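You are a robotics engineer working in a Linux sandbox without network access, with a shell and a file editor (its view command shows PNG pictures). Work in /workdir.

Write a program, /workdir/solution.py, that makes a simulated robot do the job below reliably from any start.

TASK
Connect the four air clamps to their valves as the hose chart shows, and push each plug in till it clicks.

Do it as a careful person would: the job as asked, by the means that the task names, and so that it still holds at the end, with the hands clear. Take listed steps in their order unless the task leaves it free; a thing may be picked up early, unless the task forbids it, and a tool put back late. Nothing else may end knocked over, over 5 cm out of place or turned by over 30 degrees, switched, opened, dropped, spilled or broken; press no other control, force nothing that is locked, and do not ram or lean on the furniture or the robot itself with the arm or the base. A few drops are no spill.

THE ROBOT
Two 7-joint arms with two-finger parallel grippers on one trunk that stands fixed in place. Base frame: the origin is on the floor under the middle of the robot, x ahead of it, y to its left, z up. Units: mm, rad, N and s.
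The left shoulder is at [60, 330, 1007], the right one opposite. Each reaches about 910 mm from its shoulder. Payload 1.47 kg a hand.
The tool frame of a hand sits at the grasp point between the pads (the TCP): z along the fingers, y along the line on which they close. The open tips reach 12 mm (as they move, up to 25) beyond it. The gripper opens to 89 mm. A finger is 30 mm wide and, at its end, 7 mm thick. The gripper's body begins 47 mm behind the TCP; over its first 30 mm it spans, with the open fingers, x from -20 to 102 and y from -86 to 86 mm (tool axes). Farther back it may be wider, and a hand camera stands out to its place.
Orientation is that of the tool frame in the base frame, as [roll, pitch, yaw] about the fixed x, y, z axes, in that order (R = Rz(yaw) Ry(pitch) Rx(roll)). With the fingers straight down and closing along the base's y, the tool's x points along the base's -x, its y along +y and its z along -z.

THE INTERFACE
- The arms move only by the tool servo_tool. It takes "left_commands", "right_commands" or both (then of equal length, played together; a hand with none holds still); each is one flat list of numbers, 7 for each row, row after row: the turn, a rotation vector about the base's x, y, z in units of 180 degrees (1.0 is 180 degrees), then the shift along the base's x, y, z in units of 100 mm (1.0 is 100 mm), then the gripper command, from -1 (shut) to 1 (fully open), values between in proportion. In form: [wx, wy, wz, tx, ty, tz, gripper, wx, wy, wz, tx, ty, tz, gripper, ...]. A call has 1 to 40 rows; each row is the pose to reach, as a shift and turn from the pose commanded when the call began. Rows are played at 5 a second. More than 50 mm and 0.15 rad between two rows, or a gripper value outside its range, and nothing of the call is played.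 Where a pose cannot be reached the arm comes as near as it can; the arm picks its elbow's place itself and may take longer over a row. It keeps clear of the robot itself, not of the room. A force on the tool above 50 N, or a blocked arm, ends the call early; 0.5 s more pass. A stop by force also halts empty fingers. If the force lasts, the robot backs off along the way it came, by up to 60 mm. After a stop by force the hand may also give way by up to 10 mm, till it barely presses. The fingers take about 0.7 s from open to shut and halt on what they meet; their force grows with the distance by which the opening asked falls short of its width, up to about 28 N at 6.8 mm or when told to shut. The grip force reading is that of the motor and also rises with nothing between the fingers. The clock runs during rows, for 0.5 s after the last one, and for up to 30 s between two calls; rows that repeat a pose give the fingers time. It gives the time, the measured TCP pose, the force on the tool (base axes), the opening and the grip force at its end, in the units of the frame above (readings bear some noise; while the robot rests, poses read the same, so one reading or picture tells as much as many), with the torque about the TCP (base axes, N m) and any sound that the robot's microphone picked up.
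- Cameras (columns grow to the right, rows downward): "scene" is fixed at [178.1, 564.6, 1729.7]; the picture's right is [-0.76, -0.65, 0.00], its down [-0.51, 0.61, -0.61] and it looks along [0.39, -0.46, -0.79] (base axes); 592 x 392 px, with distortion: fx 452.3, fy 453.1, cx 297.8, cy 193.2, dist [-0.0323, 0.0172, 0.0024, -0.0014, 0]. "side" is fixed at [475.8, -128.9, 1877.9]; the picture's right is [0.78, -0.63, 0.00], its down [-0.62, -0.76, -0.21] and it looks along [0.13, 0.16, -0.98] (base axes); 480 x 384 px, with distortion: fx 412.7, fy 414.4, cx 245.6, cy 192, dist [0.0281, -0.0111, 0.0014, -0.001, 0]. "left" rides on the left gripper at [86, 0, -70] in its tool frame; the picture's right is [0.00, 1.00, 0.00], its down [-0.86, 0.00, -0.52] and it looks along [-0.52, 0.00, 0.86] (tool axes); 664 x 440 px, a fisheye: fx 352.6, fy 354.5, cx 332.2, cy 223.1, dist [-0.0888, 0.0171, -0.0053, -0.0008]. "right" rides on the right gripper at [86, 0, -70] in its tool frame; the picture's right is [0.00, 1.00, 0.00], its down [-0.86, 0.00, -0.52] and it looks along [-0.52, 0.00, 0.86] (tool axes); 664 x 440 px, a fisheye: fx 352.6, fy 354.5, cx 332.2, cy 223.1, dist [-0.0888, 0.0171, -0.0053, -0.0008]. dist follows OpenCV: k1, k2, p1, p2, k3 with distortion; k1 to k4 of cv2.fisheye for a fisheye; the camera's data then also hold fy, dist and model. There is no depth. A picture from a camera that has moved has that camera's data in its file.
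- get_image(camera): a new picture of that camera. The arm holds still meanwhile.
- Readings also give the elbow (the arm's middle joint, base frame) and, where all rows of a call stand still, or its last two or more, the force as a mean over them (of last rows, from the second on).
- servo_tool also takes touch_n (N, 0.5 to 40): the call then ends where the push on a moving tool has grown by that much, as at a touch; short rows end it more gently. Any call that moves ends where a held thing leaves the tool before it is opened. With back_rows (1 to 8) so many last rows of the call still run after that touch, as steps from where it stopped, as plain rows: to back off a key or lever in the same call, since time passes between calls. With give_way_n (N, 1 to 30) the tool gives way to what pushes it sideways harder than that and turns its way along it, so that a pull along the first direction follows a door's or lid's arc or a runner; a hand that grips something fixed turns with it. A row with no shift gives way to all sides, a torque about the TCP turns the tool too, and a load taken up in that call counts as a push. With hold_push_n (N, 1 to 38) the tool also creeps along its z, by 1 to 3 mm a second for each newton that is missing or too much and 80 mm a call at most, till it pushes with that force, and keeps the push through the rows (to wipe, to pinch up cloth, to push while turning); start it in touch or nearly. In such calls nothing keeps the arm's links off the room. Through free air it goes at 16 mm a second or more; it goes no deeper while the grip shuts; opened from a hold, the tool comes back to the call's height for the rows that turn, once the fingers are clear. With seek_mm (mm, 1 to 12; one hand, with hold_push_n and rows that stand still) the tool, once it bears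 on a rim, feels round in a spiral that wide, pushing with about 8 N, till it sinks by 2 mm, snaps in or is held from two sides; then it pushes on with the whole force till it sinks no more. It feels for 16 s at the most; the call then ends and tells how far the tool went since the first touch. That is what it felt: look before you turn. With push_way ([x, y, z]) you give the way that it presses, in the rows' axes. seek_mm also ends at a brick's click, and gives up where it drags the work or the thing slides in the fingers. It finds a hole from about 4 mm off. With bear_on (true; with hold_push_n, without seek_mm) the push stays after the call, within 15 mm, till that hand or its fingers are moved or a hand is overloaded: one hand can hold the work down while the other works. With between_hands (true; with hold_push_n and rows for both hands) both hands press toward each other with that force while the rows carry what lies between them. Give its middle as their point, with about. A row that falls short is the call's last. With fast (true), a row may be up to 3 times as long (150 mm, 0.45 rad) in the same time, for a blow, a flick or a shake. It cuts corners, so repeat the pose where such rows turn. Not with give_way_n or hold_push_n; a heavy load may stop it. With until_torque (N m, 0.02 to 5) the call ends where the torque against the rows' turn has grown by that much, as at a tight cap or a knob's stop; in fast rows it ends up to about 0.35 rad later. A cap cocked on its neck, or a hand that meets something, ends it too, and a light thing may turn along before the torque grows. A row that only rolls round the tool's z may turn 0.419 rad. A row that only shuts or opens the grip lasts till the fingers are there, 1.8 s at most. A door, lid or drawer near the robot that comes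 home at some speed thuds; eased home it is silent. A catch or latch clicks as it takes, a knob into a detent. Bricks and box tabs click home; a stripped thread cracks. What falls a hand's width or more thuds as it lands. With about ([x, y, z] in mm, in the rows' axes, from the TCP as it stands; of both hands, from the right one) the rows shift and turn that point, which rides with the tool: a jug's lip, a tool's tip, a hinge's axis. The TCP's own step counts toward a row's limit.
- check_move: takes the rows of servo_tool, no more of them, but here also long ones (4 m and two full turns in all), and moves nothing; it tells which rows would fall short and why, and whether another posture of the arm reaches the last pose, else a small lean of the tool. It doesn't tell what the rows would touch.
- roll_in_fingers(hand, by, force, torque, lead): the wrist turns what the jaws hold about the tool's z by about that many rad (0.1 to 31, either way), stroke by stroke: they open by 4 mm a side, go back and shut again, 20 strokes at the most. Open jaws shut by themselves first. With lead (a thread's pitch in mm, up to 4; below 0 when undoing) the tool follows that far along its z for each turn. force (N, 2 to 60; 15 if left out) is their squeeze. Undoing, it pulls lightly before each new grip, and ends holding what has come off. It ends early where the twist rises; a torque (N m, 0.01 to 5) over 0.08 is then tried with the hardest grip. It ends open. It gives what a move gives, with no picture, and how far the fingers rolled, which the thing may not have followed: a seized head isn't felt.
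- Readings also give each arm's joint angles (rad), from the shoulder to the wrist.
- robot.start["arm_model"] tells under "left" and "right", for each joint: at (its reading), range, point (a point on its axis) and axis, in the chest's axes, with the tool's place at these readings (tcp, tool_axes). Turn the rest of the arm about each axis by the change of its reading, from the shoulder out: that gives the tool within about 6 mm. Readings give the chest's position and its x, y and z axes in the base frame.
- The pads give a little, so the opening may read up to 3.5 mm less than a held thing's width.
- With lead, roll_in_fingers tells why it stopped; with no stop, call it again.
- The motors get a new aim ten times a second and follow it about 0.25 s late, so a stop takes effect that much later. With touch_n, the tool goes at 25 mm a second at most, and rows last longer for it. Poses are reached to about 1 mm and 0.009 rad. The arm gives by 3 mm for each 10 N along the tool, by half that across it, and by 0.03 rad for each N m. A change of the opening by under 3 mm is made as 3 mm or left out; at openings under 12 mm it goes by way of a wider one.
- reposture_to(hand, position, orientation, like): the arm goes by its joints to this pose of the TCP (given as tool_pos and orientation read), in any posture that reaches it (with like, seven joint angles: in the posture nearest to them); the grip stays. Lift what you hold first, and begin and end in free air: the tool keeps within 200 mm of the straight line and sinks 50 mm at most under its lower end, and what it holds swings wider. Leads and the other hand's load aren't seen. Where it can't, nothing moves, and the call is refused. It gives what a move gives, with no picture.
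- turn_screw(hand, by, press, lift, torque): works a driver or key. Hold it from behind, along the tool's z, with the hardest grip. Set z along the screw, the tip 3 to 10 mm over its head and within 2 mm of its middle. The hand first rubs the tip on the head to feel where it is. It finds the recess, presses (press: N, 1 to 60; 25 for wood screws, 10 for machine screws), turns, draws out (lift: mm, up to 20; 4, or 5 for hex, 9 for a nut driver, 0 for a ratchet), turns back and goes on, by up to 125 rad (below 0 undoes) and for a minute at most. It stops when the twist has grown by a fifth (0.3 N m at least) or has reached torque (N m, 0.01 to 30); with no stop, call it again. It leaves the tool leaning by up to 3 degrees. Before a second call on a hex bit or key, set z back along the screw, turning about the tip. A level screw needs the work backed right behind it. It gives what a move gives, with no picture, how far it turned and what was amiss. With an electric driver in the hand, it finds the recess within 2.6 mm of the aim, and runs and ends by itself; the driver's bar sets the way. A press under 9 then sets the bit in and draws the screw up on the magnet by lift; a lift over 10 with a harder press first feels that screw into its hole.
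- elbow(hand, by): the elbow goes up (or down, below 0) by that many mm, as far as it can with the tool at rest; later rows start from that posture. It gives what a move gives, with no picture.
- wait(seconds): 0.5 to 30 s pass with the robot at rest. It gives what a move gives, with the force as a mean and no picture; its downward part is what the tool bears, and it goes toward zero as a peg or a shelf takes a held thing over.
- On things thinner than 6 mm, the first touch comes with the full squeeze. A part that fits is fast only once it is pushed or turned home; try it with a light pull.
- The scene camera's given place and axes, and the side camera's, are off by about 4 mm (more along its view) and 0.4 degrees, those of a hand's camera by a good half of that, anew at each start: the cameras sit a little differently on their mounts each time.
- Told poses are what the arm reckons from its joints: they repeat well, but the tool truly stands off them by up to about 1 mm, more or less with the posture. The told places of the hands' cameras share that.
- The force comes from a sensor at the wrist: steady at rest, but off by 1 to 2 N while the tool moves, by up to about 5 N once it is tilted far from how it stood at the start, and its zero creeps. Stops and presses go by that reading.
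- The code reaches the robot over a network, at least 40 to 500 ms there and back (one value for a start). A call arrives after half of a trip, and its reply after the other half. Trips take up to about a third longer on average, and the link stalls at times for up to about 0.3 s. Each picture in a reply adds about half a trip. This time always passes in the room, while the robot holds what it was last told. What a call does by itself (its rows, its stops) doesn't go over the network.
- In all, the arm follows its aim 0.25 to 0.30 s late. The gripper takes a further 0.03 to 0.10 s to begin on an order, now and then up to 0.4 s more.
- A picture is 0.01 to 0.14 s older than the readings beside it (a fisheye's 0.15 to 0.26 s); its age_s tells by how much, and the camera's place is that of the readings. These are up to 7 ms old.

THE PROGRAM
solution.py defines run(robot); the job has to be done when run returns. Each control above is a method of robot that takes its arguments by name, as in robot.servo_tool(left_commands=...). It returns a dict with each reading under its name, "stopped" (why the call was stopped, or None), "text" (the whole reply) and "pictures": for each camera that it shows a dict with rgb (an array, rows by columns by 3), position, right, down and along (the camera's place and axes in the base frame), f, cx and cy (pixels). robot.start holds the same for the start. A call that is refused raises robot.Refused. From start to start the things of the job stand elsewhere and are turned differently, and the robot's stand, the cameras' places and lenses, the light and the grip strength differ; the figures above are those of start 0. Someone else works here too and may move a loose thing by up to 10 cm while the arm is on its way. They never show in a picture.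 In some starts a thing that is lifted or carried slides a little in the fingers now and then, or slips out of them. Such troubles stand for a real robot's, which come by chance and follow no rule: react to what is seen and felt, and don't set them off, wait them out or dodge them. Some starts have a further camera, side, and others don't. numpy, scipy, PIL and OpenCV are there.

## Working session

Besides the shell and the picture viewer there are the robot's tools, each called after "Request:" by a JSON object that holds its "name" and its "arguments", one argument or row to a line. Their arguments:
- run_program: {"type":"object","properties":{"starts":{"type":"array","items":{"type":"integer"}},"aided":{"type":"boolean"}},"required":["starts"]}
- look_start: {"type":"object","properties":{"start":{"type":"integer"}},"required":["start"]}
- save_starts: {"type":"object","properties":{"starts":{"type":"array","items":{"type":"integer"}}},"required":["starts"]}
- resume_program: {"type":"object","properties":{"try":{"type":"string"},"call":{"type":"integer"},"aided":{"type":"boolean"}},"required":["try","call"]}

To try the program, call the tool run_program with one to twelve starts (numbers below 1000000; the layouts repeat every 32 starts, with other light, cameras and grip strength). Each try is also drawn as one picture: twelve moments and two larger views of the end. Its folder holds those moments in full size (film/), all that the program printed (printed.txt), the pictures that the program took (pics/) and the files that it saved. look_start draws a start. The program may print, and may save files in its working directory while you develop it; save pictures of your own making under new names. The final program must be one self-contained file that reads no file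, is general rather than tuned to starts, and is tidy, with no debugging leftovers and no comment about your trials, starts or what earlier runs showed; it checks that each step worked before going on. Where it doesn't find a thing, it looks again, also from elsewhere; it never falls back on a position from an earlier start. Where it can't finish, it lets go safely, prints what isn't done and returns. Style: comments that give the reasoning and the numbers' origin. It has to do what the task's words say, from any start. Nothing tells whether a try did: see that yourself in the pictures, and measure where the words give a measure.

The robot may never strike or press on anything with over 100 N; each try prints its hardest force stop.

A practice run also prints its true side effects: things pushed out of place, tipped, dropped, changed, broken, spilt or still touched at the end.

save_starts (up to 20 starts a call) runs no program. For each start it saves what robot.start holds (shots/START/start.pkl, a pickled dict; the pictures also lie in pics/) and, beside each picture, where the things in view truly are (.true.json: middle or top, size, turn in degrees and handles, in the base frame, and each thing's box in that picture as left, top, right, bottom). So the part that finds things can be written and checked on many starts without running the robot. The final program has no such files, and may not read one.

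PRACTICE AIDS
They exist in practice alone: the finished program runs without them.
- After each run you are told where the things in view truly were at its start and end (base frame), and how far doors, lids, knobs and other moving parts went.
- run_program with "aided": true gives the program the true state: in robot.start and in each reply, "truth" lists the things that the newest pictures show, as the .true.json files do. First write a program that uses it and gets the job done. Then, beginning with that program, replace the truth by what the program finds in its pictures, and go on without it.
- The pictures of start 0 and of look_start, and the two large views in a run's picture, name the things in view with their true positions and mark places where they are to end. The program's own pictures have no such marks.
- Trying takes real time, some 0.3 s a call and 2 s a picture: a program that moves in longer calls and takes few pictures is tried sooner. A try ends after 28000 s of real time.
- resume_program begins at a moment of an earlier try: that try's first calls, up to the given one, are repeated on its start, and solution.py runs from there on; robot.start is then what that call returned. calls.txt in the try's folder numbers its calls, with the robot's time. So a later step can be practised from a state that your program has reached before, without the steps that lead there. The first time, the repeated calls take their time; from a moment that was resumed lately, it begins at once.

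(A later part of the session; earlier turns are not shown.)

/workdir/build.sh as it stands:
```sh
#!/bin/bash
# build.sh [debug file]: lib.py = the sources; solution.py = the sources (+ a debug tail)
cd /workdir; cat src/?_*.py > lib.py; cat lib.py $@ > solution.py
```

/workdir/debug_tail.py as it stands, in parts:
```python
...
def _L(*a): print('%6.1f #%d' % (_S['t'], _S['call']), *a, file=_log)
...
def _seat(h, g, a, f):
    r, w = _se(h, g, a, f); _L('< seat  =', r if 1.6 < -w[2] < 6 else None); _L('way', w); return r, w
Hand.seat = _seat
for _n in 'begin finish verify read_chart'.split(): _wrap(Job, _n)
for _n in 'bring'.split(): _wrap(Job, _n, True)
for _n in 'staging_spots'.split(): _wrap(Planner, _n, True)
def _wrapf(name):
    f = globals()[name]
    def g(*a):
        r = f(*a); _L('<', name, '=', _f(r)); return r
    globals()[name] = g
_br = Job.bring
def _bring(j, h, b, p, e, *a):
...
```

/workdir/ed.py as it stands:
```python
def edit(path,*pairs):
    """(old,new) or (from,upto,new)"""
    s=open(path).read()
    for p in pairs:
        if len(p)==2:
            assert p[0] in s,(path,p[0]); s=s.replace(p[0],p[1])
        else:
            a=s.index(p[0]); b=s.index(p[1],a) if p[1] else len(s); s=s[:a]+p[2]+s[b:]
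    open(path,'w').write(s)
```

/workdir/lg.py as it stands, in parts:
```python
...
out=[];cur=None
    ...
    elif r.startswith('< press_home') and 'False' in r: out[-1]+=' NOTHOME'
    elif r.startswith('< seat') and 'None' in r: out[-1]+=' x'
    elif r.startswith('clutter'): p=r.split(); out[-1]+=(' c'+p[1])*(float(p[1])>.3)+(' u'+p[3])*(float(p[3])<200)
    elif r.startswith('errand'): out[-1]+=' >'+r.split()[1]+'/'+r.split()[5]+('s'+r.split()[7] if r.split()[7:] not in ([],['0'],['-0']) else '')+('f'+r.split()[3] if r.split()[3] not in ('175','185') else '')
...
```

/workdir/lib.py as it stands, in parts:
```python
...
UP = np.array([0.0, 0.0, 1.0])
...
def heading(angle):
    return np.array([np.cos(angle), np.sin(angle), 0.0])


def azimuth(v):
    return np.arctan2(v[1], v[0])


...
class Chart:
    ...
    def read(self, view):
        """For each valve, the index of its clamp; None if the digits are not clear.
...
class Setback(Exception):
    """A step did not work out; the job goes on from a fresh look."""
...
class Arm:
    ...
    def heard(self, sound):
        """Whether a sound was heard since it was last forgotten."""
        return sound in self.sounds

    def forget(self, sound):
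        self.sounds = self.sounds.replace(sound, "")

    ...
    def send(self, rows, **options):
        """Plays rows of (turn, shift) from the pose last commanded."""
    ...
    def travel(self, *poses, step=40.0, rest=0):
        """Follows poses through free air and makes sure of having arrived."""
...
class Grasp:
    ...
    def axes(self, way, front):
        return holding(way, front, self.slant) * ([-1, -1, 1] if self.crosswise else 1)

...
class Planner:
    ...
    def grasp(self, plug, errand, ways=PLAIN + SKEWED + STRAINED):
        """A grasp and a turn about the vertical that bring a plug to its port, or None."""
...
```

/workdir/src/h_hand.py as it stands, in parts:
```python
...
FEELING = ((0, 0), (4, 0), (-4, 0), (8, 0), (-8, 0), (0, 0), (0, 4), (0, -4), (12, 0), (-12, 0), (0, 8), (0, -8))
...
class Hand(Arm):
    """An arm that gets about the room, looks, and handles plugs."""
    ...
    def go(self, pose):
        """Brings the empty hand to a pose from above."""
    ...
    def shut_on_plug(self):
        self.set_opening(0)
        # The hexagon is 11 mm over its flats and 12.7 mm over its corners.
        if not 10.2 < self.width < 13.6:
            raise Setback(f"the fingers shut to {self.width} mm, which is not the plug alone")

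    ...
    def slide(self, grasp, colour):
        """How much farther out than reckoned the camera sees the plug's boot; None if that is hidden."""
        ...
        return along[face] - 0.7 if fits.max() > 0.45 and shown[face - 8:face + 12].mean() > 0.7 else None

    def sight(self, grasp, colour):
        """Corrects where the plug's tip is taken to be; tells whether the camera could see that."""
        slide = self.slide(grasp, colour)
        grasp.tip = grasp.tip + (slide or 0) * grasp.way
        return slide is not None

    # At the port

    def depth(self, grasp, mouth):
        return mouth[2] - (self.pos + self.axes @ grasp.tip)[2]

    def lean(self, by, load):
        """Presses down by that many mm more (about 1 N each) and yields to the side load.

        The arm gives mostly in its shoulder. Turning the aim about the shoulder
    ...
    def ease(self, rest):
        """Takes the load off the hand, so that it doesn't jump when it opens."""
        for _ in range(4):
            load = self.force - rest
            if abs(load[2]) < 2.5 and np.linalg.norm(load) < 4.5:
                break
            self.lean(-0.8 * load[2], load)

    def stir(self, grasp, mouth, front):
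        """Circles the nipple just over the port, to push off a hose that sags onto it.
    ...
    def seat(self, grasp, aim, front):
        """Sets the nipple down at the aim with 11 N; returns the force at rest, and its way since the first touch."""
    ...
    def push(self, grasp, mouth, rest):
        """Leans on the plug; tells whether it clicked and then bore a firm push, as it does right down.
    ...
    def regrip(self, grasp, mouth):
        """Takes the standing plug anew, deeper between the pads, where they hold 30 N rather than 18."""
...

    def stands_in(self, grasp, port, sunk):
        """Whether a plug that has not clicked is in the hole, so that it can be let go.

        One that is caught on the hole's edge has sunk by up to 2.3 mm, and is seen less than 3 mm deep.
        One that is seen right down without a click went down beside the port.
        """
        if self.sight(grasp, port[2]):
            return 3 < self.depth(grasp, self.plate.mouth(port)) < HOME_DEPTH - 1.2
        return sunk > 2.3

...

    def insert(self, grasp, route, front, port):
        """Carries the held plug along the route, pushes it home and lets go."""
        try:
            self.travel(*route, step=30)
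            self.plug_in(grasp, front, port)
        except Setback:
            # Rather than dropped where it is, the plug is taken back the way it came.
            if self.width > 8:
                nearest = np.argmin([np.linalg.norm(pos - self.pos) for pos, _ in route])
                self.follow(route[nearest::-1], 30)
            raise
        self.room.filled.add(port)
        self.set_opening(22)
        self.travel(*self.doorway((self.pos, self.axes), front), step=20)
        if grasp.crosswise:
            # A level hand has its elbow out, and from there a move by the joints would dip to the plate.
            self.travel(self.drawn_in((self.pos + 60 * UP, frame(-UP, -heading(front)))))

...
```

```bash
cd /workdir && cat > e.py <<'E'
from ed import edit
edit('src/h_hand.py',
('''        # The hexagon is 11 mm over its flats and 12.7 mm over its corners.
        if not 10.2 < self.width < 13.6:''','''        # The hexagon is 11 mm over its flats and 12.7 mm over its corners; the reading may be 1 mm off.
        if not 10.2 < self.width < 13.9:'''),
('''    def sight(self, grasp, colour):''', '''    # At the port''', '''    def sight(self, grasp, colour, pushed):
        """Corrects where the plug's tip is taken to be."""
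        # A grasp lets a plug work out by up to 8 mm, and only a push drives it far in: more is a hose in the view.
        grasp.tip = grasp.tip + np.clip(self.slide(grasp, colour) or 0, -12 if pushed else -3, 8) * grasp.way

'''),
('''    def stands_in(self, grasp, port, sunk):''', '''    def insert(self''', '''    def is_in_hole(self, rest):
        """Whether the held plug's nipple is in a port, tried by a wiggle of 4 mm each way along the closing line.

        In the hole, the hand gets 1.5 mm far at most; on the collar or beside it, 3 mm at least.
        """
        side, places = self.axes[:, 1], []
        # The first shift also takes out the side load that is there, at about 0.8 mm for each N.
        for shift in (4 + 0.8 * (self.force - rest) @ side, -8, 4):
            self.send([(np.zeros(3), shift * side)] * 2)
            places.append(self.pos @ side)
        return places[0] - places[1] < 2.2

    def press_home(self, grasp, mouth, rest):
        """Pushes in a plug whose nipple is in its port; tells whether it clicked."""
        self.push(grasp, mouth, rest)
        # In the first hold the fingers can meet the collar just after the click, so the last push is from a new one.
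        for _ in range(3):
            # A plug that has been levered out again would fall if it were let go.
            if not self.heard("snap") and not self.is_in_hole(rest):
                break
            rest = self.regrip(grasp, mouth)
            if self.push(grasp, mouth, rest):
                break
        return self.heard("snap")

    def plug_in(self, grasp, front, port):
        """Feels for the port under the held plug and pushes the plug home."""
        mouth = self.plate.mouth(port)
        aims = [mouth + ahead * heading(front) + aside * heading(front + np.pi / 2) for ahead, aside in FEELING]
        pushes, seated = 0, True
        for _ in FEELING:
            if self.width < 8:
                raise Setback("the plug slipped out of the fingers")
            if seated:
                self.sight(grasp, port[2], pushes > 0)
                self.stir(grasp, mouth, front)
            aim = aims.pop(0)
            self.forget("snap")
            rest, way = self.seat(grasp, aim, front)
            self.ease(rest)
            seated = self.is_in_hole(rest)
            if seated and self.press_home(grasp, mouth, rest):
                return
            if not seated and -way[2] > 6 and np.hypot(*way[:2]) > 1:
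                # It slid down the collar's edge, straight away from the hole, which lies 8.5 mm from there.
                aims.insert(0, aim - 8.5 * heading(azimuth(way)))
            self.travel((self.pos + (self.depth(grasp, mouth) + (20 if seated else 7)) * UP, self.axes), step=6)
            pushes += seated
            if pushes == 3:
                break
        raise Setback("the plug did not go in")

'''))
edit('debug_tail.py',
('''_L('< seat  =', r if 1.6 < -w[2] < 6 else None); _L('way', w); return r, w
Hand.seat = _seat''','''_L('way', w); return r, w
Hand.seat = _seat
_ih = Hand.is_in_hole
def _hole(h, rest):
    P = []; send = h.send
    def spy(rows): send(rows); P.append(h.pos @ h.axes[:, 1] * 0 + h.pos @ side)
    side = h.axes[:, 1]; h.send = spy
    try: r = _ih(h, rest)
    finally: del h.send
    _L('< hole = %s %.1f' % (r, P[0] - P[1])); return r
Hand.is_in_hole = _hole'''))
edit('lg.py',("""    elif r.startswith('< seat') and 'None' in r: out[-1]+=' x'""","""    elif r.startswith('< seat') and 'None' in r: out[-1]+=' x'
    elif r.startswith('< hole') and float(r.split()[-1])>1.6: out[-1]+=' h'+r.split()[-1]"""))
E
PYTHONPATH=. python3 e.py && ./build.sh debug_tail.py && sed -n '/def sight/,/def depth/p' src/h_hand.py && python3 -c "import solution"
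```

```text
    def sight(self, grasp, colour, pushed):
        """Corrects where the plug's tip is taken to be."""
        # A grasp lets a plug work out by up to 8 mm, and only a push drives it far in: more is a hose in the view.
        grasp.tip = grasp.tip + np.clip(self.slide(grasp, colour) or 0, -12 if pushed else -3, 8) * grasp.way

    # At the port

    def depth(self, grasp, mouth):
```

Request:
{"name": "run_program", "arguments": {
  "starts": [256,257,258,259,260,262,263,264,266,267,268,269]
}}

```text
start 256: the program ran to its end; ended at 1770 s after 1253 calls; force stops 0; side effects: none; picture: runs/047_start256/film.png
truly, at the start (base frame, mm): blue hose middle [618.0, 442.0, 743.0]; blue hose plug middle [582.0, 342.0, 746.0], turned 105.0 degrees; blue hose plug middle [548.0, 360.0, 746.0], turned 52.0 degrees; yellow hose middle [549.0, -259.0, 743.0]; yellow hose plug middle [571.0, -154.0, 746.0], turned 88.0 degrees; yellow hose plug middle [533.0, -153.0, 746.0], turned 88.0 degrees; blue hose middle [664.0, -245.0, 743.0]; blue hose plug middle [660.0, -138.0, 746.0], turned 102.0 degrees; blue hose plug middle [623.0, -146.0, 746.0], turned 102.0 degrees; yellow hose middle [721.0, 461.0, 744.0]; yellow hose plug middle [724.0, 357.0, 746.0], turned -84.0 degrees; yellow hose plug middle [683.0, 364.0, 746.0], turned -109.0 degrees; blue hose middle [836.0, 311.0, 743.0]; blue hose plug middle [817.0, 205.0, 746.0], turned 3.0 degrees; blue hose plug middle [781.0, 219.0, 746.0], turned 41.0 degrees; yellow hose middle [833.0, -189.0, 743.0]
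truly, at the end (base frame, mm): blue hose middle [701.0, 144.0, 812.0]; blue hose plug middle [625.0, 218.0, 806.0], turned -174.0 degrees; blue hose plug middle [712.0, 58.0, 806.0], turned 127.0 degrees; yellow hose middle [695.0, 13.0, 811.0]; yellow hose plug middle [624.0, -58.0, 806.0], turned -13.0 degrees; yellow hose plug middle [712.0, 102.0, 806.0], turned 81.0 degrees; blue hose middle [670.0, 63.0, 810.0]; blue hose plug middle [624.0, -22.0, 807.0], turned -15.0 degrees; blue hose plug middle [712.0, 138.0, 806.0], turned 53.0 degrees; yellow hose middle [706.0, 116.0, 818.0]; yellow hose plug middle [712.0, 22.0, 806.0], turned -53.0 degrees; yellow hose plug middle [625.0, 182.0, 806.0], turned 22.0 degrees; blue hose middle [711.0, 147.0, 842.0]; blue hose plug middle [712.0, 218.0, 806.0], turned -167.0 degrees; blue hose plug middle [625.0, 138.0, 806.0], turned 122.0 degrees; yellow hose middle [673.0, -54.0, 882.0]
end t=1770 real=2694 calls=1253

start 257: the program ran to its end; ended at 1837 s after 1200 calls; force stops 0; side effects: none; picture: runs/047_start257/film.png
truly, at the start (base frame, mm): blue hose middle [573.0, 264.0, 743.0]; blue hose plug middle [569.0, 157.0, 746.0], turned 78.0 degrees; blue hose plug middle [532.0, 165.0, 746.0], turned 78.0 degrees; yellow hose middle [608.0, -430.0, 743.0]; yellow hose plug middle [610.0, -323.0, 746.0], turned 99.0 degrees; yellow hose plug middle [572.0, -329.0, 746.0], turned 99.0 degrees; blue hose middle [730.0, -320.0, 746.0]; blue hose plug middle [806.0, -245.0, 746.0], turned 47.0 degrees; blue hose plug middle [768.0, -242.0, 746.0], turned 160.0 degrees; yellow hose middle [696.0, 273.0, 743.0]; yellow hose plug middle [699.0, 166.0, 746.0], turned 81.0 degrees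; yellow hose plug middle [661.0, 172.0, 746.0], turned 81.0 degrees; blue hose middle [761.0, 257.0, 743.0]; blue hose plug middle [770.0, 150.0, 746.0], turned 85.0 degrees; blue hose plug middle [732.0, 153.0, 746.0], turned 84.0 degrees; yellow hose middle [745.0, -435.0, 743.0]
truly, at the end (base frame, mm): blue hose middle [697.0, -4.0, 812.0]; blue hose plug middle [625.0, 68.0, 806.0], turned -146.0 degrees; blue hose plug middle [712.0, -92.0, 806.0], turned 155.0 degrees; yellow hose middle [697.0, -137.0, 816.0]; yellow hose plug middle [624.0, -209.0, 807.0], turned -25.0 degrees; yellow hose plug middle [712.0, -48.0, 807.0], turned 18.0 degrees; blue hose middle [655.0, -111.0, 826.0]; blue hose plug middle [625.0, -172.0, 806.0], turned -34.0 degrees; blue hose plug middle [712.0, -12.0, 806.0], turned -35.0 degrees; yellow hose middle [692.0, -36.0, 822.0]; yellow hose plug middle [624.0, 32.0, 806.0], turned -169.0 degrees; yellow hose plug middle [712.0, -128.0, 806.0], turned 94.0 degrees; blue hose middle [673.0, 69.0, 821.0]; blue hose plug middle [712.0, 68.0, 806.0], turned -144.0 degrees; blue hose plug middle [625.0, -13.0, 806.0], turned 122.0 degrees; yellow hose middle [705.0, -135.0, 843.0]
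end t=1837 real=2580 calls=1200

start 258: the program ran to its end; ended at 2146 s after 1518 calls; force stops 0; side effects: none; picture: runs/047_start258/film.png
truly, at the start (base frame, mm): blue hose middle [591.0, 296.0, 743.0]; blue hose plug middle [580.0, 192.0, 746.0], turned -107.0 degrees; blue hose plug middle [557.0, 194.0, 746.0], turned 36.0 degrees; yellow hose middle [593.0, -431.0, 743.0]; yellow hose plug middle [595.0, -324.0, 746.0], turned 88.0 degrees; yellow hose plug middle [560.0, -329.0, 746.0], turned 84.0 degrees; blue hose middle [641.0, -443.0, 744.0]; blue hose plug middle [692.0, -353.0, 746.0], turned 161.0 degrees; blue hose plug middle [661.0, -334.0, 746.0], turned 163.0 degrees; yellow hose middle [625.0, 258.0, 744.0]; yellow hose plug middle [672.0, 161.0, 746.0], turned 170.0 degrees; yellow hose plug middle [634.0, 153.0, 746.0], turned -170.0 degrees; blue hose middle [781.0, 166.0, 744.0]; blue hose plug middle [834.0, 77.0, 746.0], turned 88.0 degrees; blue hose plug middle [799.0, 61.0, 746.0], turned 141.0 degrees; yellow hose middle [740.0, -390.0, 743.0]
truly, at the end (base frame, mm): blue hose middle [680.0, -15.0, 818.0]; blue hose plug middle [624.0, 68.0, 807.0], turned -175.0 degrees; blue hose plug middle [712.0, -92.0, 806.0], turned 130.0 degrees; yellow hose middle [696.0, -138.0, 815.0]; yellow hose plug middle [624.0, -209.0, 807.0], turned -13.0 degrees; yellow hose plug middle [712.0, -48.0, 806.0], turned 52.0 degrees; blue hose middle [700.0, -116.0, 817.0]; blue hose plug middle [624.0, -173.0, 807.0], turned -16.0 degrees; blue hose plug middle [712.0, -12.0, 806.0], turned 54.0 degrees; yellow hose middle [686.0, -48.0, 820.0]; yellow hose plug middle [624.0, 32.0, 806.0], turned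 179.0 degrees; yellow hose plug middle [712.0, -128.0, 806.0], turned 151.0 degrees; blue hose middle [690.0, 69.0, 820.0]; blue hose plug middle [712.0, 68.0, 806.0], turned -158.0 degrees; blue hose plug middle [625.0, -12.0, 806.0], turned 124.0 degrees; yellow hose middle [653.0, -222.0, 844.0]
trying again: the fingers shut to 0.0 mm, which is not the plug alone
trying again: the fingers shut to 0.0 mm, which is not one hose
trying again: the plug did not go in
end t=2146 real=2961 calls=1518

start 259: the program ran to its end; ended at 1556 s after 1164 calls; force stops 0; side effects: none; picture: runs/047_start259/film.png
truly, at the start (base frame, mm): blue hose middle [580.0, 359.0, 743.0]; blue hose plug middle [589.0, 252.0, 746.0], turned 85.0 degrees; blue hose plug middle [551.0, 256.0, 746.0], turned 84.0 degrees; yellow hose middle [560.0, -381.0, 743.0]; yellow hose plug middle [617.0, -290.0, 746.0], turned 68.0 degrees; yellow hose plug middle [581.0, -276.0, 746.0], turned 68.0 degrees; blue hose middle [705.0, -355.0, 743.0]; blue hose plug middle [701.0, -248.0, 746.0], turned 102.0 degrees; blue hose plug middle [664.0, -256.0, 746.0], turned 102.0 degrees; yellow hose middle [653.0, 314.0, 743.0]; yellow hose plug middle [686.0, 212.0, 746.0], turned 97.0 degrees; yellow hose plug middle [648.0, 207.0, 746.0], turned 97.0 degrees; blue hose middle [787.0, 343.0, 743.0]; blue hose plug middle [778.0, 237.0, 746.0], turned -106.0 degrees; blue hose plug middle [738.0, 246.0, 746.0], turned 2.0 degrees; yellow hose middle [764.0, -397.0, 743.0]
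truly, at the end (base frame, mm): blue hose middle [681.0, 37.0, 814.0]; blue hose plug middle [624.0, 118.0, 806.0], turned -172.0 degrees; blue hose plug middle [712.0, -42.0, 806.0], turned 136.0 degrees; yellow hose middle [699.0, -96.0, 817.0]; yellow hose plug middle [624.0, -158.0, 806.0], turned -14.0 degrees; yellow hose plug middle [712.0, 2.0, 806.0], turned 25.0 degrees; blue hose middle [692.0, -50.0, 820.0]; blue hose plug middle [624.0, -123.0, 806.0], turned -7.0 degrees; blue hose plug middle [712.0, 38.0, 806.0], turned 26.0 degrees; yellow hose middle [706.0, 9.0, 822.0]; yellow hose plug middle [625.0, 82.0, 806.0], turned -166.0 degrees; yellow hose plug middle [712.0, -78.0, 807.0], turned 153.0 degrees; blue hose middle [705.0, 40.0, 837.0]; blue hose plug middle [712.0, 118.0, 806.0], turned 173.0 degrees; blue hose plug middle [625.0, 38.0, 806.0], turned 95.0 degrees; yellow hose middle [662.0, -172.0, 842.0]
end t=1556 real=2397 calls=1164

start 260: the program ran to its end; ended at 2275 s after 1450 calls; force stops 0; side effects: none; picture: runs/047_start260/film.png
truly, at the start (base frame, mm): blue hose middle [637.0, 323.0, 744.0]; blue hose plug middle [627.0, 216.0, 746.0], turned -116.0 degrees; blue hose plug middle [590.0, 225.0, 746.0], turned 157.0 degrees; yellow hose middle [628.0, -360.0, 743.0]; yellow hose plug middle [620.0, -254.0, 746.0], turned 104.0 degrees; yellow hose plug middle [583.0, -263.0, 746.0], turned 104.0 degrees; blue hose middle [779.0, -241.0, 746.0]; blue hose plug middle [820.0, -144.0, 746.0], turned 98.0 degrees; blue hose plug middle [783.0, -135.0, 746.0], turned 74.0 degrees; yellow hose middle [663.0, 328.0, 743.0]; yellow hose plug middle [705.0, 227.0, 746.0], turned 26.0 degrees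; yellow hose plug middle [667.0, 223.0, 746.0], turned 24.0 degrees; blue hose middle [768.0, 326.0, 743.0]; blue hose plug middle [780.0, 220.0, 746.0], turned 86.0 degrees; blue hose plug middle [742.0, 222.0, 746.0], turned 86.0 degrees; yellow hose middle [741.0, -407.0, 743.0]
truly, at the end (base frame, mm): blue hose middle [685.0, 119.0, 855.0]; blue hose plug middle [712.0, 118.0, 806.0], turned 171.0 degrees; blue hose plug middle [625.0, 38.0, 806.0], turned 155.0 degrees; yellow hose middle [680.0, -77.0, 822.0]; yellow hose plug middle [625.0, -159.0, 806.0], turned 23.0 degrees; yellow hose plug middle [712.0, 2.0, 806.0], turned 26.0 degrees; blue hose middle [704.0, -58.0, 817.0]; blue hose plug middle [625.0, -122.0, 806.0], turned -9.0 degrees; blue hose plug middle [712.0, 38.0, 806.0], turned 26.0 degrees; yellow hose middle [670.0, 44.0, 895.0]; yellow hose plug middle [712.0, 82.0, 806.0], turned 133.0 degrees; yellow hose plug middle [625.0, 2.0, 806.0], turned 124.0 degrees; blue hose middle [683.0, 36.0, 818.0]; blue hose plug middle [624.0, 118.0, 806.0], turned 175.0 degrees; blue hose plug middle [712.0, -42.0, 806.0], turned 154.0 degrees; yellow hose middle [666.0, -169.0, 822.0]
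trying again: the fingers shut to 5.1 mm, which is not the plug alone
trying again: the plug did not go in
end t=2275 real=3056 calls=1450

start 262: the program ran to its end; ended at 1933 s after 1307 calls; force stops 0; side effects: none; picture: runs/047_start262/film.png
truly, at the start (base frame, mm): blue hose middle [580.0, 416.0, 743.0]; blue hose plug middle [607.0, 312.0, 746.0], turned 94.0 degrees; blue hose plug middle [569.0, 309.0, 746.0], turned 94.0 degrees; yellow hose middle [614.0, -338.0, 744.0]; yellow hose plug middle [598.0, -235.0, 746.0], turned -166.0 degrees; yellow hose plug middle [562.0, -242.0, 746.0], turned 175.0 degrees; blue hose middle [674.0, -369.0, 745.0]; blue hose plug middle [688.0, -261.0, 746.0], turned -46.0 degrees; blue hose plug middle [666.0, -268.0, 746.0], turned -88.0 degrees; yellow hose middle [698.0, 351.0, 743.0]; yellow hose plug middle [694.0, 244.0, 746.0], turned 77.0 degrees; yellow hose plug middle [657.0, 253.0, 746.0], turned 77.0 degrees; blue hose middle [865.0, 275.0, 743.0]; blue hose plug middle [849.0, 169.0, 746.0], turned 141.0 degrees; blue hose plug middle [814.0, 181.0, 746.0], turned 145.0 degrees; yellow hose middle [713.0, -356.0, 744.0]
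truly, at the end (base frame, mm): blue hose middle [701.0, 94.0, 813.0]; blue hose plug middle [625.0, 168.0, 806.0], turned -165.0 degrees; blue hose plug middle [712.0, 8.0, 806.0], turned 132.0 degrees; yellow hose middle [701.0, -44.0, 816.0]; yellow hose plug middle [624.0, -108.0, 807.0], turned -14.0 degrees; yellow hose plug middle [712.0, 52.0, 806.0], turned 56.0 degrees; blue hose middle [680.0, 11.0, 807.0]; blue hose plug middle [624.0, -72.0, 807.0], turned -7.0 degrees; blue hose plug middle [712.0, 88.0, 806.0], turned 30.0 degrees; yellow hose middle [710.0, 51.0, 834.0]; yellow hose plug middle [625.0, 132.0, 806.0], turned 174.0 degrees; yellow hose plug middle [712.0, -28.0, 806.0], turned 125.0 degrees; blue hose middle [711.0, 100.0, 842.0]; blue hose plug middle [712.0, 168.0, 806.0], turned -166.0 degrees; blue hose plug middle [625.0, 88.0, 806.0], turned 150.0 degrees; yellow hose middle [712.0, -45.0, 869.0]
end t=1933 real=2701 calls=1307

start 263: the program ran to its end; ended at 1934 s after 1347 calls; force stops 0; side effects: none; picture: runs/047_start263/film.png
truly, at the start (base frame, mm): blue hose middle [527.0, 230.0, 743.0]; blue hose plug middle [567.0, 130.0, 746.0], turned 102.0 degrees; blue hose plug middle [529.0, 122.0, 746.0], turned 101.0 degrees; yellow hose middle [604.0, -479.0, 745.0]; yellow hose plug middle [565.0, -377.0, 746.0], turned 30.0 degrees; yellow hose plug middle [551.0, -392.0, 746.0], turned 45.0 degrees; blue hose middle [646.0, -488.0, 743.0]; blue hose plug middle [675.0, -387.0, 746.0], turned 77.0 degrees; blue hose plug middle [646.0, -381.0, 746.0], turned 91.0 degrees; yellow hose middle [710.0, 254.0, 743.0]; yellow hose plug middle [704.0, 147.0, 746.0], turned 76.0 degrees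; yellow hose plug middle [667.0, 155.0, 746.0], turned 76.0 degrees; blue hose middle [773.0, 209.0, 743.0]; blue hose plug middle [782.0, 102.0, 746.0], turned 84.0 degrees; blue hose plug middle [744.0, 106.0, 746.0], turned 84.0 degrees; yellow hose middle [705.0, -495.0, 743.0]
truly, at the end (base frame, mm): blue hose middle [697.0, -54.0, 812.0]; blue hose plug middle [625.0, 18.0, 806.0], turned -172.0 degrees; blue hose plug middle [712.0, -142.0, 806.0], turned 125.0 degrees; yellow hose middle [704.0, -195.0, 816.0]; yellow hose plug middle [712.0, -98.0, 806.0], turned 170.0 degrees; yellow hose plug middle [625.0, -258.0, 806.0], turned -15.0 degrees; blue hose middle [706.0, -159.0, 816.0]; blue hose plug middle [624.0, -222.0, 807.0], turned -27.0 degrees; blue hose plug middle [712.0, -62.0, 806.0], turned -5.0 degrees; yellow hose middle [691.0, -87.0, 821.0]; yellow hose plug middle [624.0, -18.0, 806.0], turned -147.0 degrees; yellow hose plug middle [712.0, -178.0, 806.0], turned 127.0 degrees; blue hose middle [668.0, 24.0, 828.0]; blue hose plug middle [712.0, 18.0, 806.0], turned -138.0 degrees; blue hose plug middle [625.0, -62.0, 806.0], turned 126.0 degrees; yellow hose middle [710.0, -212.0, 825.0]
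trying again: the fingers shut to 0.0 mm, which is not the plug alone
end t=1934 real=2696 calls=1347

start 264: the program ran to its end; ended at 1751 s after 1212 calls; force stops 0; side effects: none; picture: runs/047_start264/film.png
truly, at the start (base frame, mm): blue hose middle [580.0, 370.0, 743.0]; blue hose plug middle [576.0, 263.0, 746.0], turned 85.0 degrees; blue hose plug middle [543.0, 271.0, 746.0], turned 76.0 degrees; yellow hose middle [487.0, -331.0, 741.0]; yellow hose plug middle [561.0, -253.0, 746.0], turned -26.0 degrees; yellow hose plug middle [529.0, -233.0, 746.0], turned -42.0 degrees; blue hose middle [605.0, -298.0, 743.0]; blue hose plug middle [624.0, -193.0, 746.0], turned 90.0 degrees; blue hose plug middle [586.0, -193.0, 746.0], turned 90.0 degrees; yellow hose middle [680.0, 393.0, 744.0]; yellow hose plug middle [701.0, 290.0, 746.0], turned -74.0 degrees; yellow hose plug middle [666.0, 291.0, 746.0], turned -120.0 degrees; blue hose middle [833.0, 289.0, 746.0]; blue hose plug middle [836.0, 182.0, 746.0], turned 92.0 degrees; blue hose plug middle [798.0, 190.0, 746.0], turned 73.0 degrees; yellow hose middle [774.0, -311.0, 744.0]
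truly, at the end (base frame, mm): blue hose middle [702.0, 94.0, 812.0]; blue hose plug middle [624.0, 168.0, 807.0], turned -172.0 degrees; blue hose plug middle [712.0, 8.0, 806.0], turned 96.0 degrees; yellow hose middle [671.0, -27.0, 817.0]; yellow hose plug middle [624.0, -108.0, 807.0], turned -3.0 degrees; yellow hose plug middle [712.0, 52.0, 806.0], turned 51.0 degrees; blue hose middle [672.0, 10.0, 809.0]; blue hose plug middle [624.0, -72.0, 807.0], turned -7.0 degrees; blue hose plug middle [712.0, 88.0, 806.0], turned 52.0 degrees; yellow hose middle [705.0, 66.0, 814.0]; yellow hose plug middle [712.0, -28.0, 806.0], turned -25.0 degrees; yellow hose plug middle [625.0, 132.0, 806.0], turned 24.0 degrees; blue hose middle [706.0, 138.0, 850.0]; blue hose plug middle [712.0, 168.0, 806.0], turned 170.0 degrees; blue hose plug middle [625.0, 88.0, 806.0], turned 116.0 degrees; yellow hose middle [708.0, -46.0, 846.0]
end t=1751 real=2647 calls=1212

start 266: the program ran to its end; ended at 2168 s after 1471 calls; force stops 0; side effects: none; picture: runs/047_start266/film.png
truly, at the start (base frame, mm): blue hose middle [559.0, 411.0, 743.0]; blue hose plug middle [616.0, 320.0, 746.0], turned 112.0 degrees; blue hose plug middle [581.0, 306.0, 746.0], turned 111.0 degrees; yellow hose middle [556.0, -306.0, 743.0]; yellow hose plug middle [571.0, -200.0, 746.0], turned 92.0 degrees; yellow hose plug middle [533.0, -201.0, 746.0], turned 92.0 degrees; blue hose middle [627.0, -286.0, 743.0]; blue hose plug middle [650.0, -181.0, 746.0], turned 88.0 degrees; blue hose plug middle [612.0, -180.0, 746.0], turned 88.0 degrees; yellow hose middle [743.0, 211.0, 749.0]; yellow hose plug middle [831.0, 146.0, 746.0], turned -177.0 degrees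; yellow hose plug middle [798.0, 127.0, 746.0], turned -157.0 degrees; blue hose middle [650.0, 352.0, 743.0]; blue hose plug middle [694.0, 253.0, 746.0], turned 87.0 degrees; blue hose plug middle [657.0, 244.0, 746.0], turned 103.0 degrees; yellow hose middle [688.0, -287.0, 743.0]
truly, at the end (base frame, mm): blue hose middle [714.0, 106.0, 855.0]; blue hose plug middle [625.0, 88.0, 806.0], turned -173.0 degrees; blue hose plug middle [712.0, 168.0, 806.0], turned 44.0 degrees; yellow hose middle [690.0, -53.0, 893.0]; yellow hose plug middle [712.0, -108.0, 806.0], turned -14.0 degrees; yellow hose plug middle [625.0, -28.0, 806.0], turned 55.0 degrees; blue hose middle [682.0, -2.0, 820.0]; blue hose plug middle [624.0, -72.0, 807.0], turned -39.0 degrees; blue hose plug middle [712.0, 88.0, 806.0], turned 26.0 degrees; yellow hose middle [679.0, 51.0, 804.0]; yellow hose plug middle [625.0, 132.0, 806.0], turned -138.0 degrees; yellow hose plug middle [712.0, -28.0, 806.0], turned -145.0 degrees; blue hose middle [710.0, 113.0, 837.0]; blue hose plug middle [712.0, 8.0, 806.0], turned 30.0 degrees; blue hose plug middle [625.0, 168.0, 806.0], turned -174.0 degrees; yellow hose middle [688.0, -40.0, 816.0]
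trying again: the fingers shut to 5.5 mm, which is not one hose
trying again: the fingers shut to 0.0 mm, which is not the plug alone
end t=2168 real=3035 calls=1471

start 267: the program ran to its end; ended at 1771 s after 1351 calls; force stops 0; side effects: none; picture: runs/047_start267/film.png
truly, at the start (base frame, mm): blue hose middle [642.0, 199.0, 743.0]; blue hose plug middle [621.0, 94.0, 746.0], turned 69.0 degrees; blue hose plug middle [586.0, 108.0, 746.0], turned 68.0 degrees; yellow hose middle [608.0, -489.0, 744.0]; yellow hose plug middle [626.0, -387.0, 746.0], turned -56.0 degrees; yellow hose plug middle [589.0, -379.0, 746.0], turned 50.0 degrees; blue hose middle [660.0, -509.0, 745.0]; blue hose plug middle [701.0, -406.0, 746.0], turned 141.0 degrees; blue hose plug middle [662.0, -406.0, 746.0], turned -9.0 degrees; yellow hose middle [777.0, 88.0, 743.0]; yellow hose plug middle [822.0, -4.0, 746.0], turned 110.0 degrees; yellow hose plug middle [785.0, -15.0, 746.0], turned 32.0 degrees; blue hose middle [769.0, 279.0, 743.0]; blue hose plug middle [761.0, 172.0, 746.0], turned 91.0 degrees; blue hose plug middle [724.0, 181.0, 746.0], turned 75.0 degrees; yellow hose middle [747.0, -438.0, 744.0]
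truly, at the end (base frame, mm): blue hose middle [675.0, -70.0, 816.0]; blue hose plug middle [624.0, 18.0, 806.0], turned 165.0 degrees; blue hose plug middle [712.0, -142.0, 806.0], turned 136.0 degrees; yellow hose middle [703.0, -192.0, 819.0]; yellow hose plug middle [625.0, -258.0, 806.0], turned -27.0 degrees; yellow hose plug middle [712.0, -98.0, 806.0], turned 47.0 degrees; blue hose middle [700.0, -152.0, 837.0]; blue hose plug middle [712.0, -62.0, 806.0], turned -68.0 degrees; blue hose plug middle [624.0, -222.0, 806.0], turned 149.0 degrees; yellow hose middle [697.0, -95.0, 811.0]; yellow hose plug middle [625.0, -18.0, 806.0], turned -175.0 degrees; yellow hose plug middle [712.0, -178.0, 806.0], turned 154.0 degrees; blue hose middle [697.0, -47.0, 887.0]; blue hose plug middle [712.0, 18.0, 806.0], turned -172.0 degrees; blue hose plug middle [625.0, -62.0, 806.0], turned 117.0 degrees; yellow hose middle [709.0, -214.0, 829.0]
end t=1771 real=2590 calls=1351

start 268: the program ran to its end; ended at 1863 s after 1111 calls; force stops 0; side effects: none; picture: runs/047_start268/film.png
truly, at the start (base frame, mm): blue hose middle [641.0, 351.0, 743.0]; blue hose plug middle [625.0, 245.0, 746.0], turned 73.0 degrees; blue hose plug middle [589.0, 257.0, 746.0], turned 64.0 degrees; yellow hose middle [539.0, -370.0, 743.0]; yellow hose plug middle [604.0, -284.0, 746.0], turned 63.0 degrees; yellow hose plug middle [570.0, -267.0, 746.0], turned 63.0 degrees; blue hose middle [723.0, -385.0, 743.0]; blue hose plug middle [698.0, -281.0, 746.0], turned 114.0 degrees; blue hose plug middle [663.0, -296.0, 746.0], turned 113.0 degrees; yellow hose middle [707.0, 352.0, 743.0]; yellow hose plug middle [706.0, 245.0, 746.0], turned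 52.0 degrees; yellow hose plug middle [669.0, 252.0, 746.0], turned 37.0 degrees; blue hose middle [802.0, 209.0, 743.0]; blue hose plug middle [834.0, 104.0, 746.0], turned 97.0 degrees; blue hose plug middle [797.0, 108.0, 746.0], turned 73.0 degrees; yellow hose middle [760.0, -220.0, 743.0]
truly, at the end (base frame, mm): blue hose middle [681.0, 46.0, 823.0]; blue hose plug middle [624.0, 118.0, 806.0], turned -163.0 degrees; blue hose plug middle [712.0, -42.0, 806.0], turned 127.0 degrees; yellow hose middle [695.0, -87.0, 811.0]; yellow hose plug middle [624.0, -159.0, 807.0], turned -15.0 degrees; yellow hose plug middle [712.0, 2.0, 806.0], turned 42.0 degrees; blue hose middle [703.0, -59.0, 819.0]; blue hose plug middle [624.0, -122.0, 806.0], turned -14.0 degrees; blue hose plug middle [712.0, 38.0, 806.0], turned 41.0 degrees; yellow hose middle [704.0, 18.0, 813.0]; yellow hose plug middle [625.0, 82.0, 806.0], turned -164.0 degrees; yellow hose plug middle [712.0, -78.0, 806.0], turned 153.0 degrees; blue hose middle [720.0, 74.0, 870.0]; blue hose plug middle [625.0, 38.0, 806.0], turned -123.0 degrees; blue hose plug middle [712.0, 118.0, 806.0], turned 162.0 degrees; yellow hose middle [704.0, -82.0, 850.0]
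trying again: the fingers shut to 0.8 mm, which is not one hose
end t=1862 real=2595 calls=1111

start 269: the program ran to its end; ended at 1900 s after 1166 calls; force stops 0; side effects: none; picture: runs/047_start269/film.png
truly, at the start (base frame, mm): blue hose middle [555.0, 297.0, 743.0]; blue hose plug middle [619.0, 211.0, 746.0], turned 117.0 degrees; blue hose plug middle [585.0, 194.0, 746.0], turned 116.0 degrees; yellow hose middle [529.0, -368.0, 743.0]; yellow hose plug middle [592.0, -282.0, 746.0], turned 64.0 degrees; yellow hose plug middle [558.0, -265.0, 746.0], turned 64.0 degrees; blue hose middle [683.0, -369.0, 743.0]; blue hose plug middle [685.0, -266.0, 746.0], turned 38.0 degrees; blue hose plug middle [648.0, -266.0, 746.0], turned 109.0 degrees; yellow hose middle [688.0, 323.0, 743.0]; yellow hose plug middle [704.0, 217.0, 746.0], turned 88.0 degrees; yellow hose plug middle [666.0, 218.0, 746.0], turned 88.0 degrees; blue hose middle [786.0, 196.0, 743.0]; blue hose plug middle [823.0, 92.0, 746.0], turned 98.0 degrees; blue hose plug middle [785.0, 93.0, 746.0], turned 81.0 degrees; yellow hose middle [809.0, -283.0, 747.0]
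truly, at the end (base frame, mm): blue hose middle [698.0, 46.0, 812.0]; blue hose plug middle [625.0, 118.0, 806.0], turned -146.0 degrees; blue hose plug middle [712.0, -42.0, 806.0], turned 124.0 degrees; yellow hose middle [696.0, -84.0, 823.0]; yellow hose plug middle [624.0, -159.0, 807.0], turned -5.0 degrees; yellow hose plug middle [712.0, 2.0, 806.0], turned 50.0 degrees; blue hose middle [707.0, -66.0, 818.0]; blue hose plug middle [712.0, 38.0, 806.0], turned -95.0 degrees; blue hose plug middle [624.0, -122.0, 806.0], turned -6.0 degrees; yellow hose middle [704.0, 11.0, 822.0]; yellow hose plug middle [625.0, 82.0, 806.0], turned -146.0 degrees; yellow hose plug middle [712.0, -79.0, 806.0], turned 131.0 degrees; blue hose middle [697.0, 91.0, 880.0]; blue hose plug middle [713.0, 118.0, 807.0], turned -137.0 degrees; blue hose plug middle [625.0, 38.0, 806.0], turned 127.0 degrees; yellow hose middle [677.0, -169.0, 835.0]
end t=1900 real=2535 calls=1166
```

```bash
cd /workdir && grep -h "< hole" runs/047_*/log.txt | awk '{print $NF}' | sort -n | awk '{b=($1<3)?int($1*4)/4:int($1); c[b]++} END{for(k in c) print k,c[k]}' | sort -n | tr '\n' ';'; echo; for r in runs/047_*; do python3 lg.py $(basename $r) | grep -E " h[0-9]|!|NOTHOME|\[" | sed "s/^/${r:14} /" | cut -c1-200; done
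```

```text
0.25 11;0.5 152;0.75 77;1 46;1.25 8;1.5 3;2.25 1;3 3;4 1;5 1;6 1;7 14;8 18;9 1;
257 1274 #828 F r >C3b/86f167 h8.5 h7.9 rg b(687,-349,-133|0.75) 
258  870 #590 B r >V4y/35s-10f167 ?/-22 h7.9 rg !shut 0.0 mm t
258  963 #659 B r TOW !shut 0.0 mm o
258 1318 #890 F r >C3b/86f167 h8.3 h7.8 NOTHOME -3.5/-23 h8.5 h7.6 h8.2 h7.7 h8.0 h7.7 h8.0 h8.3 h7.9 h8.2 !plug did not go in
258 1587 #1117 F r t20 >C3b/86f167 -3.2/-24 h3.9 rg rg rg b(714,-313,-122|0.86) 
260 1546 #973 F l t13 !shut 5.1 mm t
260 1582 #994 F l >C2b/35s-10 -3.0/-25 h9.0 h7.9 h8.5 h5.7 h4.2 h7.8 h8.9 h8.5 h6.8 h3.3 h8.1 h8.0 !plug did not go in
260 1874 #1202 F l c0.76 b(645,305,125|0.75) C2b- UNPLUG [pop#1209] >V1b/35f200 rg
263  154 #111 F l >V3y/35s-20 h1.7 rg y(651,176,114|0.76) 
263  554 #396 F r t13 >V2b/35 -3.7/-26 h8.0 h7.9 rg !shut 0.0 mm t
263  681 #485 F r fe=None UNPLUG [pop#492] >C4b/35f167 rg
264  932 #642 F l >C2b/35s-20 h7.4 h8.4 h8.4 h7.3 h8.4 rg rg rg b(686,350,124|0.68) 
266  602 #421 F l c0.85 y(648,317,101|0.90) V3y- TOW !shut 5.5 mm o
266  625 #437 F l c0.63 y(644,314,114|0.82) V3y- UNPLUG [pop#444] >C1y/35f200 rg
266  704 #488 F l t19 >V3y/35 -7.5/-29 rg !shut 0.0 mm t
266  796 #549 F l fe=None UNPLUG [pop#556] >C1y/35f193 rg
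267  162 #127 F l >V3b/40s-10 h2.3 h7.6 h8.5 h7.9 h3.8 rg b(643,211,116|0.79) 
268 1369 #822 B l b(836,116,-94|0.65) V1b@93- TOW !shut 0.8 mm o
```

```bash
cd /workdir && for a in 258:590 263:396 266:488; do s=${a%:*}; c=${a#*:}; echo "== $s"; awk -v c=$c '{n=substr($2,2)+0; if (n>=c && /errand/) go=1; if (go) print; if (go && /! regrip/) exit}' runs/047_start$s/log.txt | sed 's/ q \[.*\]//' | grep -E "errand|sight|way|hole|regrip|servo" | awk '/errand|sight|way/{print; next} {a[NR]=$0} END{for(i=NR-26;i<=NR;i++) if(i in a) print a[i]}' | cut -c8-90; done
```

```text
== 258
#601 errand V4y front 167 slant 35 skew -10
#605 < sight = ?/-22.5
#612 way [-0.1 -0.1 -0.2]
#625 way [-0.6  0.3 -1.9]
#627     servo 1 [ 686.  -202.   822.5] F [-0.3  1.4  1.6] w 11.8   
#628     servo 2 [ 686.4 -201.4  822.6] F [-4.7 -3.2  3.1] w 11.8   
#629     servo 2 [ 686.1 -202.4  823.4] F [0.1 3.3 0.9] w 11.8   
#630     servo 2 [ 686.3 -201.9  823.4] F [-2.5 -0.7  3. ] w 11.8   
#630 < hole = True 1.0
#631     servo 2 [ 686.4 -201.6  821.9] F [-2.4 -0.5  4.8] w 11.8   
#632     servo 2 [ 686.  -202.   821.1] F [-0.6  0.6  7.9] w 11.8   
#633     servo 2 [ 686.3 -202.1  820.9] F [-2.  -0.1 12.9] w 11.8   
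#634     servo 2 [ 686.1 -202.2  820.6] F [-0.4 -0.6 16.6] w 11.8   
#635     servo 2 [ 686.3 -202.4  820.6] F [-0.2 -0.3 19. ] w 11.8   
#636     servo 2 [ 686.2 -202.4  820.6] F [-3.  -1.2 23.2] w 11.8   
#637     servo 2 [ 686.2 -202.4  820.5] F [-2.4 -0.9 25.3] w 11.8   
#638     servo 2 [ 686.1 -202.3  820.3] F [-2.8 -1.  28.8] w 11.8   
#639     servo 2 [ 686.1 -202.1  820. ] F [-2.5 -0.7 30.6] w 11.8   
#640     servo 2 [ 685.8 -202.   818. ] F [ 0.1 -0.8 30.4] w 11.0   
#641     servo 2 [ 685.1 -201.8  816.1] F [ 0.5 -0.2 31.6] w 11.0   
#642     servo 10 [ 684.9 -201.7  817.7] F [2.8 2.  3.4] w 11.0   
#643     servo 1 [ 684.9 -201.7  817.7] F [2.2 1.6 2. ] w 11.0   
#644     servo 2 [ 685.  -201.2  817.7] F [ 0.1 -3.1  3.6] w 11.0   
#645     servo 2 [ 684.6 -202.   818.2] F [4.8 2.7 1.8] w 11.0   
#646     servo 2 [ 684.9 -201.5  818.1] F [ 1.  -1.   4.1] w 11.0   
#646 < hole = True 0.9
#646 > regrip 
#647     servo 2 [ 683.6 -200.7  816.3] F [1.  0.4 2. ] w 19.4   
#648     servo 4 [ 695.8 -204.8  823. ] F [-0.4  0.3  0.7] w 19.4   
#649     servo 2 [ 695.8 -204.8  822.9] F [-0.4  0.3  0.7] w 0.0   
#649 ! regrip the fingers shut to 0.0 mm, which is not the plug alone
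== 263
#409 errand V2b front 175 slant 35 skew 0
#413 < sight = -3.7/-25.8
#421 way [ 0.  -0.1  0. ]
#438 way [-1.   0.1 -3.6]
#453 way [-0.1  0.1 -2.2]
#454     servo 5 [698.7 -61.2 820.3] F [4.4 0.5 1.4] w 12.9   
#455     servo 2 [698.9 -60.9 820.4] F [-0.6 -4.   4.7] w 12.9   
#456     servo 2 [698.7 -61.5 820.4] F [5.4 3.8 1.7] w 12.9   
#457     servo 2 [698.9 -61.2 820.5] F [ 2.2 -0.7  3.3] w 12.9   
#457 < hole = True 0.6
#458     servo 2 [698.9 -61.1 820.5] F [ 0.4 -1.   7.8] w 12.9   
#459     servo 2 [698.8 -61.1 820.3] F [ 0.1 -1.3 11.7] w 12.9   
#460     servo 2 [698.7 -61.1 820. ] F [ 0.5 -1.5 14.8] w 12.9   
#461     servo 2 [698.7 -61.1 819.9] F [-0.8 -1.4 19.4] w 12.9   
#462     servo 2 [698.6 -61.1 819.8] F [-1.5 -2.4 22.8] w 12.9   
#463     servo 2 [698.7 -61.1 819.8] F [ 1.  -1.5 23.3] w 12.9   
#464     servo 2 [698.6 -61.1 819.8] F [-0.6 -1.8 27.2] w 12.9   
#465     servo 2 [698.6 -61.1 819.5] F [-0.3 -2.4 28.9] w 12.9   
#466     servo 2 [698.8 -61.1 818.4] F [ 0.7 -1.5 29.6] w 12.9   
#467     servo 2 [698.7 -61.2 818.3] F [ 1.1 -1.2 32.5] w 12.9   
#468     servo 11 [698.9 -61.3 818.4] F [3.3 1.7 5.4] w 12.9   
#469     servo 2 [699.3 -61.3 819. ] F [3.7 1.7 2.2] w 12.9   
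#470     servo 2 [699.5 -60.9 819.1] F [ 1.  -3.5  3.1] w 12.9   
#471     servo 2 [699.1 -61.6 819.7] F [5.6 4.1 1.3] w 12.9   
#472     servo 2 [699.3 -61.3 819.8] F [3.2 0.4 2.5] w 12.9   
#472 < hole = True 0.7
#472 > regrip 
#473     servo 2 [699.3 -61.3 819.8] F [0.2 0.4 0.2] w 18.5   
#474     servo 3 [694.2 -60.8 823.9] F [0.3 0.4 0. ] w 18.5   
#475     servo 2 [694.2 -60.9 823.8] F [0.5 0.3 0. ] w 0.0   
#475 ! regrip the fingers shut to 0.0 mm, which is not the plug alone
== 266
#501 errand V3y front 185 slant 35 skew 0
#505 < sight = -7.5/-28.6
#516 way [-0.3 -0.3 -1.5]
#517     servo 4 [695.2 -28.6 816.6] F [ 4.  -1.   1.7] w 12.7   
#518     servo 2 [695.  -28.4 817.2] F [ 5.4 -4.5  1.1] w 12.7   
#519     servo 2 [695.2 -29.3 817.1] F [-0.9  4.5  4.3] w 12.7   
#520     servo 2 [695.2 -28.9 817.1] F [1.1 0.5 2.8] w 12.7   
#520 < hole = True 0.9
#521     servo 2 [695.1 -28.9 816.9] F [1.1 0.6 6.4] w 12.7   
#522     servo 2 [695.1 -29.  816.7] F [ 0.3  1.2 10.6] w 12.7   
#523     servo 2 [695.1 -28.8 816.3] F [-0.5  1.6 14.8] w 12.7   
#524     servo 2 [695.  -28.8 815.9] F [ 1.7  0.3 16.9] w 12.7   
#525     servo 2 [695.1 -28.8 815.7] F [ 2.6  0.2 18.2] w 12.7   
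#526     servo 2 [694.9 -29.  813.9] F [ 1.7  0.8 20.1] w 12.7   
#527     servo 2 [694.9 -29.  814. ] F [ 1.6  0.5 22.6] w 12.7   
#528     servo 2 [694.9 -29.  814. ] F [ 0.2  1.2 25.1] w 12.7   
#529     servo 2 [694.9 -29.  814. ] F [ 0.1  1.4 27.8] w 12.7   
#530     servo 2 [694.9 -29.  814. ] F [ 0.9  1.3 29.5] w 12.7   
#531     servo 2 [694.8 -29.  813.9] F [ 0.8  0.4 32.1] w 12.7   
#532     servo 11 [695.  -28.9 814.1] F [ 4.4 -2.9  6.2] w 12.7   
#533     servo 3 [695.2 -28.8 814.8] F [ 3.4 -2.   2.3] w 12.7   
#534     servo 2 [695.3 -28.6 815. ] F [ 5.3 -4.9  1.6] w 12.7   
#535     servo 2 [695.4 -29.2 815.1] F [-1.6  4.1  5.6] w 12.7   
#536     servo 2 [695.3 -28.9 815. ] F [ 2.7 -0.9  3.3] w 12.7   
#536 < hole = True 0.6
#536 > regrip 
#537     servo 2 [694.3 -29.  812.8] F [1.2 0.1 0.2] w 18.7   
#538     servo 4 [695.9 -29.1 825.6] F [ 1.  -0.1  0.1] w 18.7   
#539     servo 2 [695.9 -29.1 825.6] F [ 0.8 -0.3  0.2] w 0.0   
#539 ! regrip the fingers shut to 0.0 mm, which is not the plug alone
```

```bash
cd /workdir && cat > t49.py <<'E'
import glob,re,numpy as np
rows=[]
for f in sorted(glob.glob('runs/04[157]*/log.txt')):
    L=open(f).read().split('\n'); ref=None; st=None; hist=[]; tilt=''
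    for i,l in enumerate(L):
        if '< inspect' in l: tilt=l.split(')')[-1].strip()
        if ' errand ' in l: er=l.split('errand ')[1].split(); fr=np.radians(float(er[2])); ref=None; hist=[]; s0=None; n=0; st=None
        if 'sight =' in l and s0 is None: s0=l.split('= ')[1].split('/')[0]
        m=re.search(r'servo (\d+) \[ *(\S+) +(\S+) +(\S+?) *\] F \[ *(\S+) +(\S+) +(\S+?) *\]',l)
        if m:
            v=np.array([float(x) for x in m.groups()]); hist.append(v)
            if s0 is not None and ref is None and v[0]==3: ref=v[1:4]
            if st is not None:
                st['snap']|='snap' in l
                if v[6]>st['F'] and not st['rg']: st['F']=v[6]; st['off']=(v[1:3]-ref[:2])@[np.cos(fr),np.sin(fr)]; st['dz']=ref[2]-3-v[3]
        if 'way [' in l: n+=1; st=dict(run=f[5:18],call=l.split()[1],er=er[0]+'/'+er[4]+'s'+er[6],t=tilt,s0=s0,n=n,F=0,off=0,dz=0,snap=False,rg=0,snap1=None)
        if st is None: continue
        if '> regrip' in l:
            if not st['rg']: st['snap1']=st['snap']
            st['rg']+=1
        if 'press_home' in l: st['out']='drop' if '!' in l else l.split('= ')[1].strip(); rows.append(st); st=None
R=[r for r in rows if not r['snap1']]
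G=[r for r in R if r['out']=='True']
print(len(rows),len(R),len(G)); print('F good',np.percentile([r['F'] for r in G],[0,5,25,50,75,90,95,100]).round(1)); print('off good',np.percentile([r['off'] for r in G],[0,2,5,25,50,75,90,95,98,100]).round(1))
for r in sorted(R,key=lambda r:r['out']):
    if r['out']!='True' or r['F']>28.5 or abs(r['off'])>4.5: print(r['run'],r['call'],r['er'],r['t'],'s0',r['s0'],'n',r['n'],'F %.0f off %.1f dz %.1f'%(r['F'],r['off'],r['dz']),'rg',r['rg'],r['out'])
E
python3 t49.py
```

```text
Traceback (most recent call last):
  File "/workdir/t49.py", line 12, in <module>
    if s0 is not None and ref is None and v[0]==3: ref=v[1:4]
       ^^
NameError: name 's0' is not defined. Did you mean: 'st'?
```

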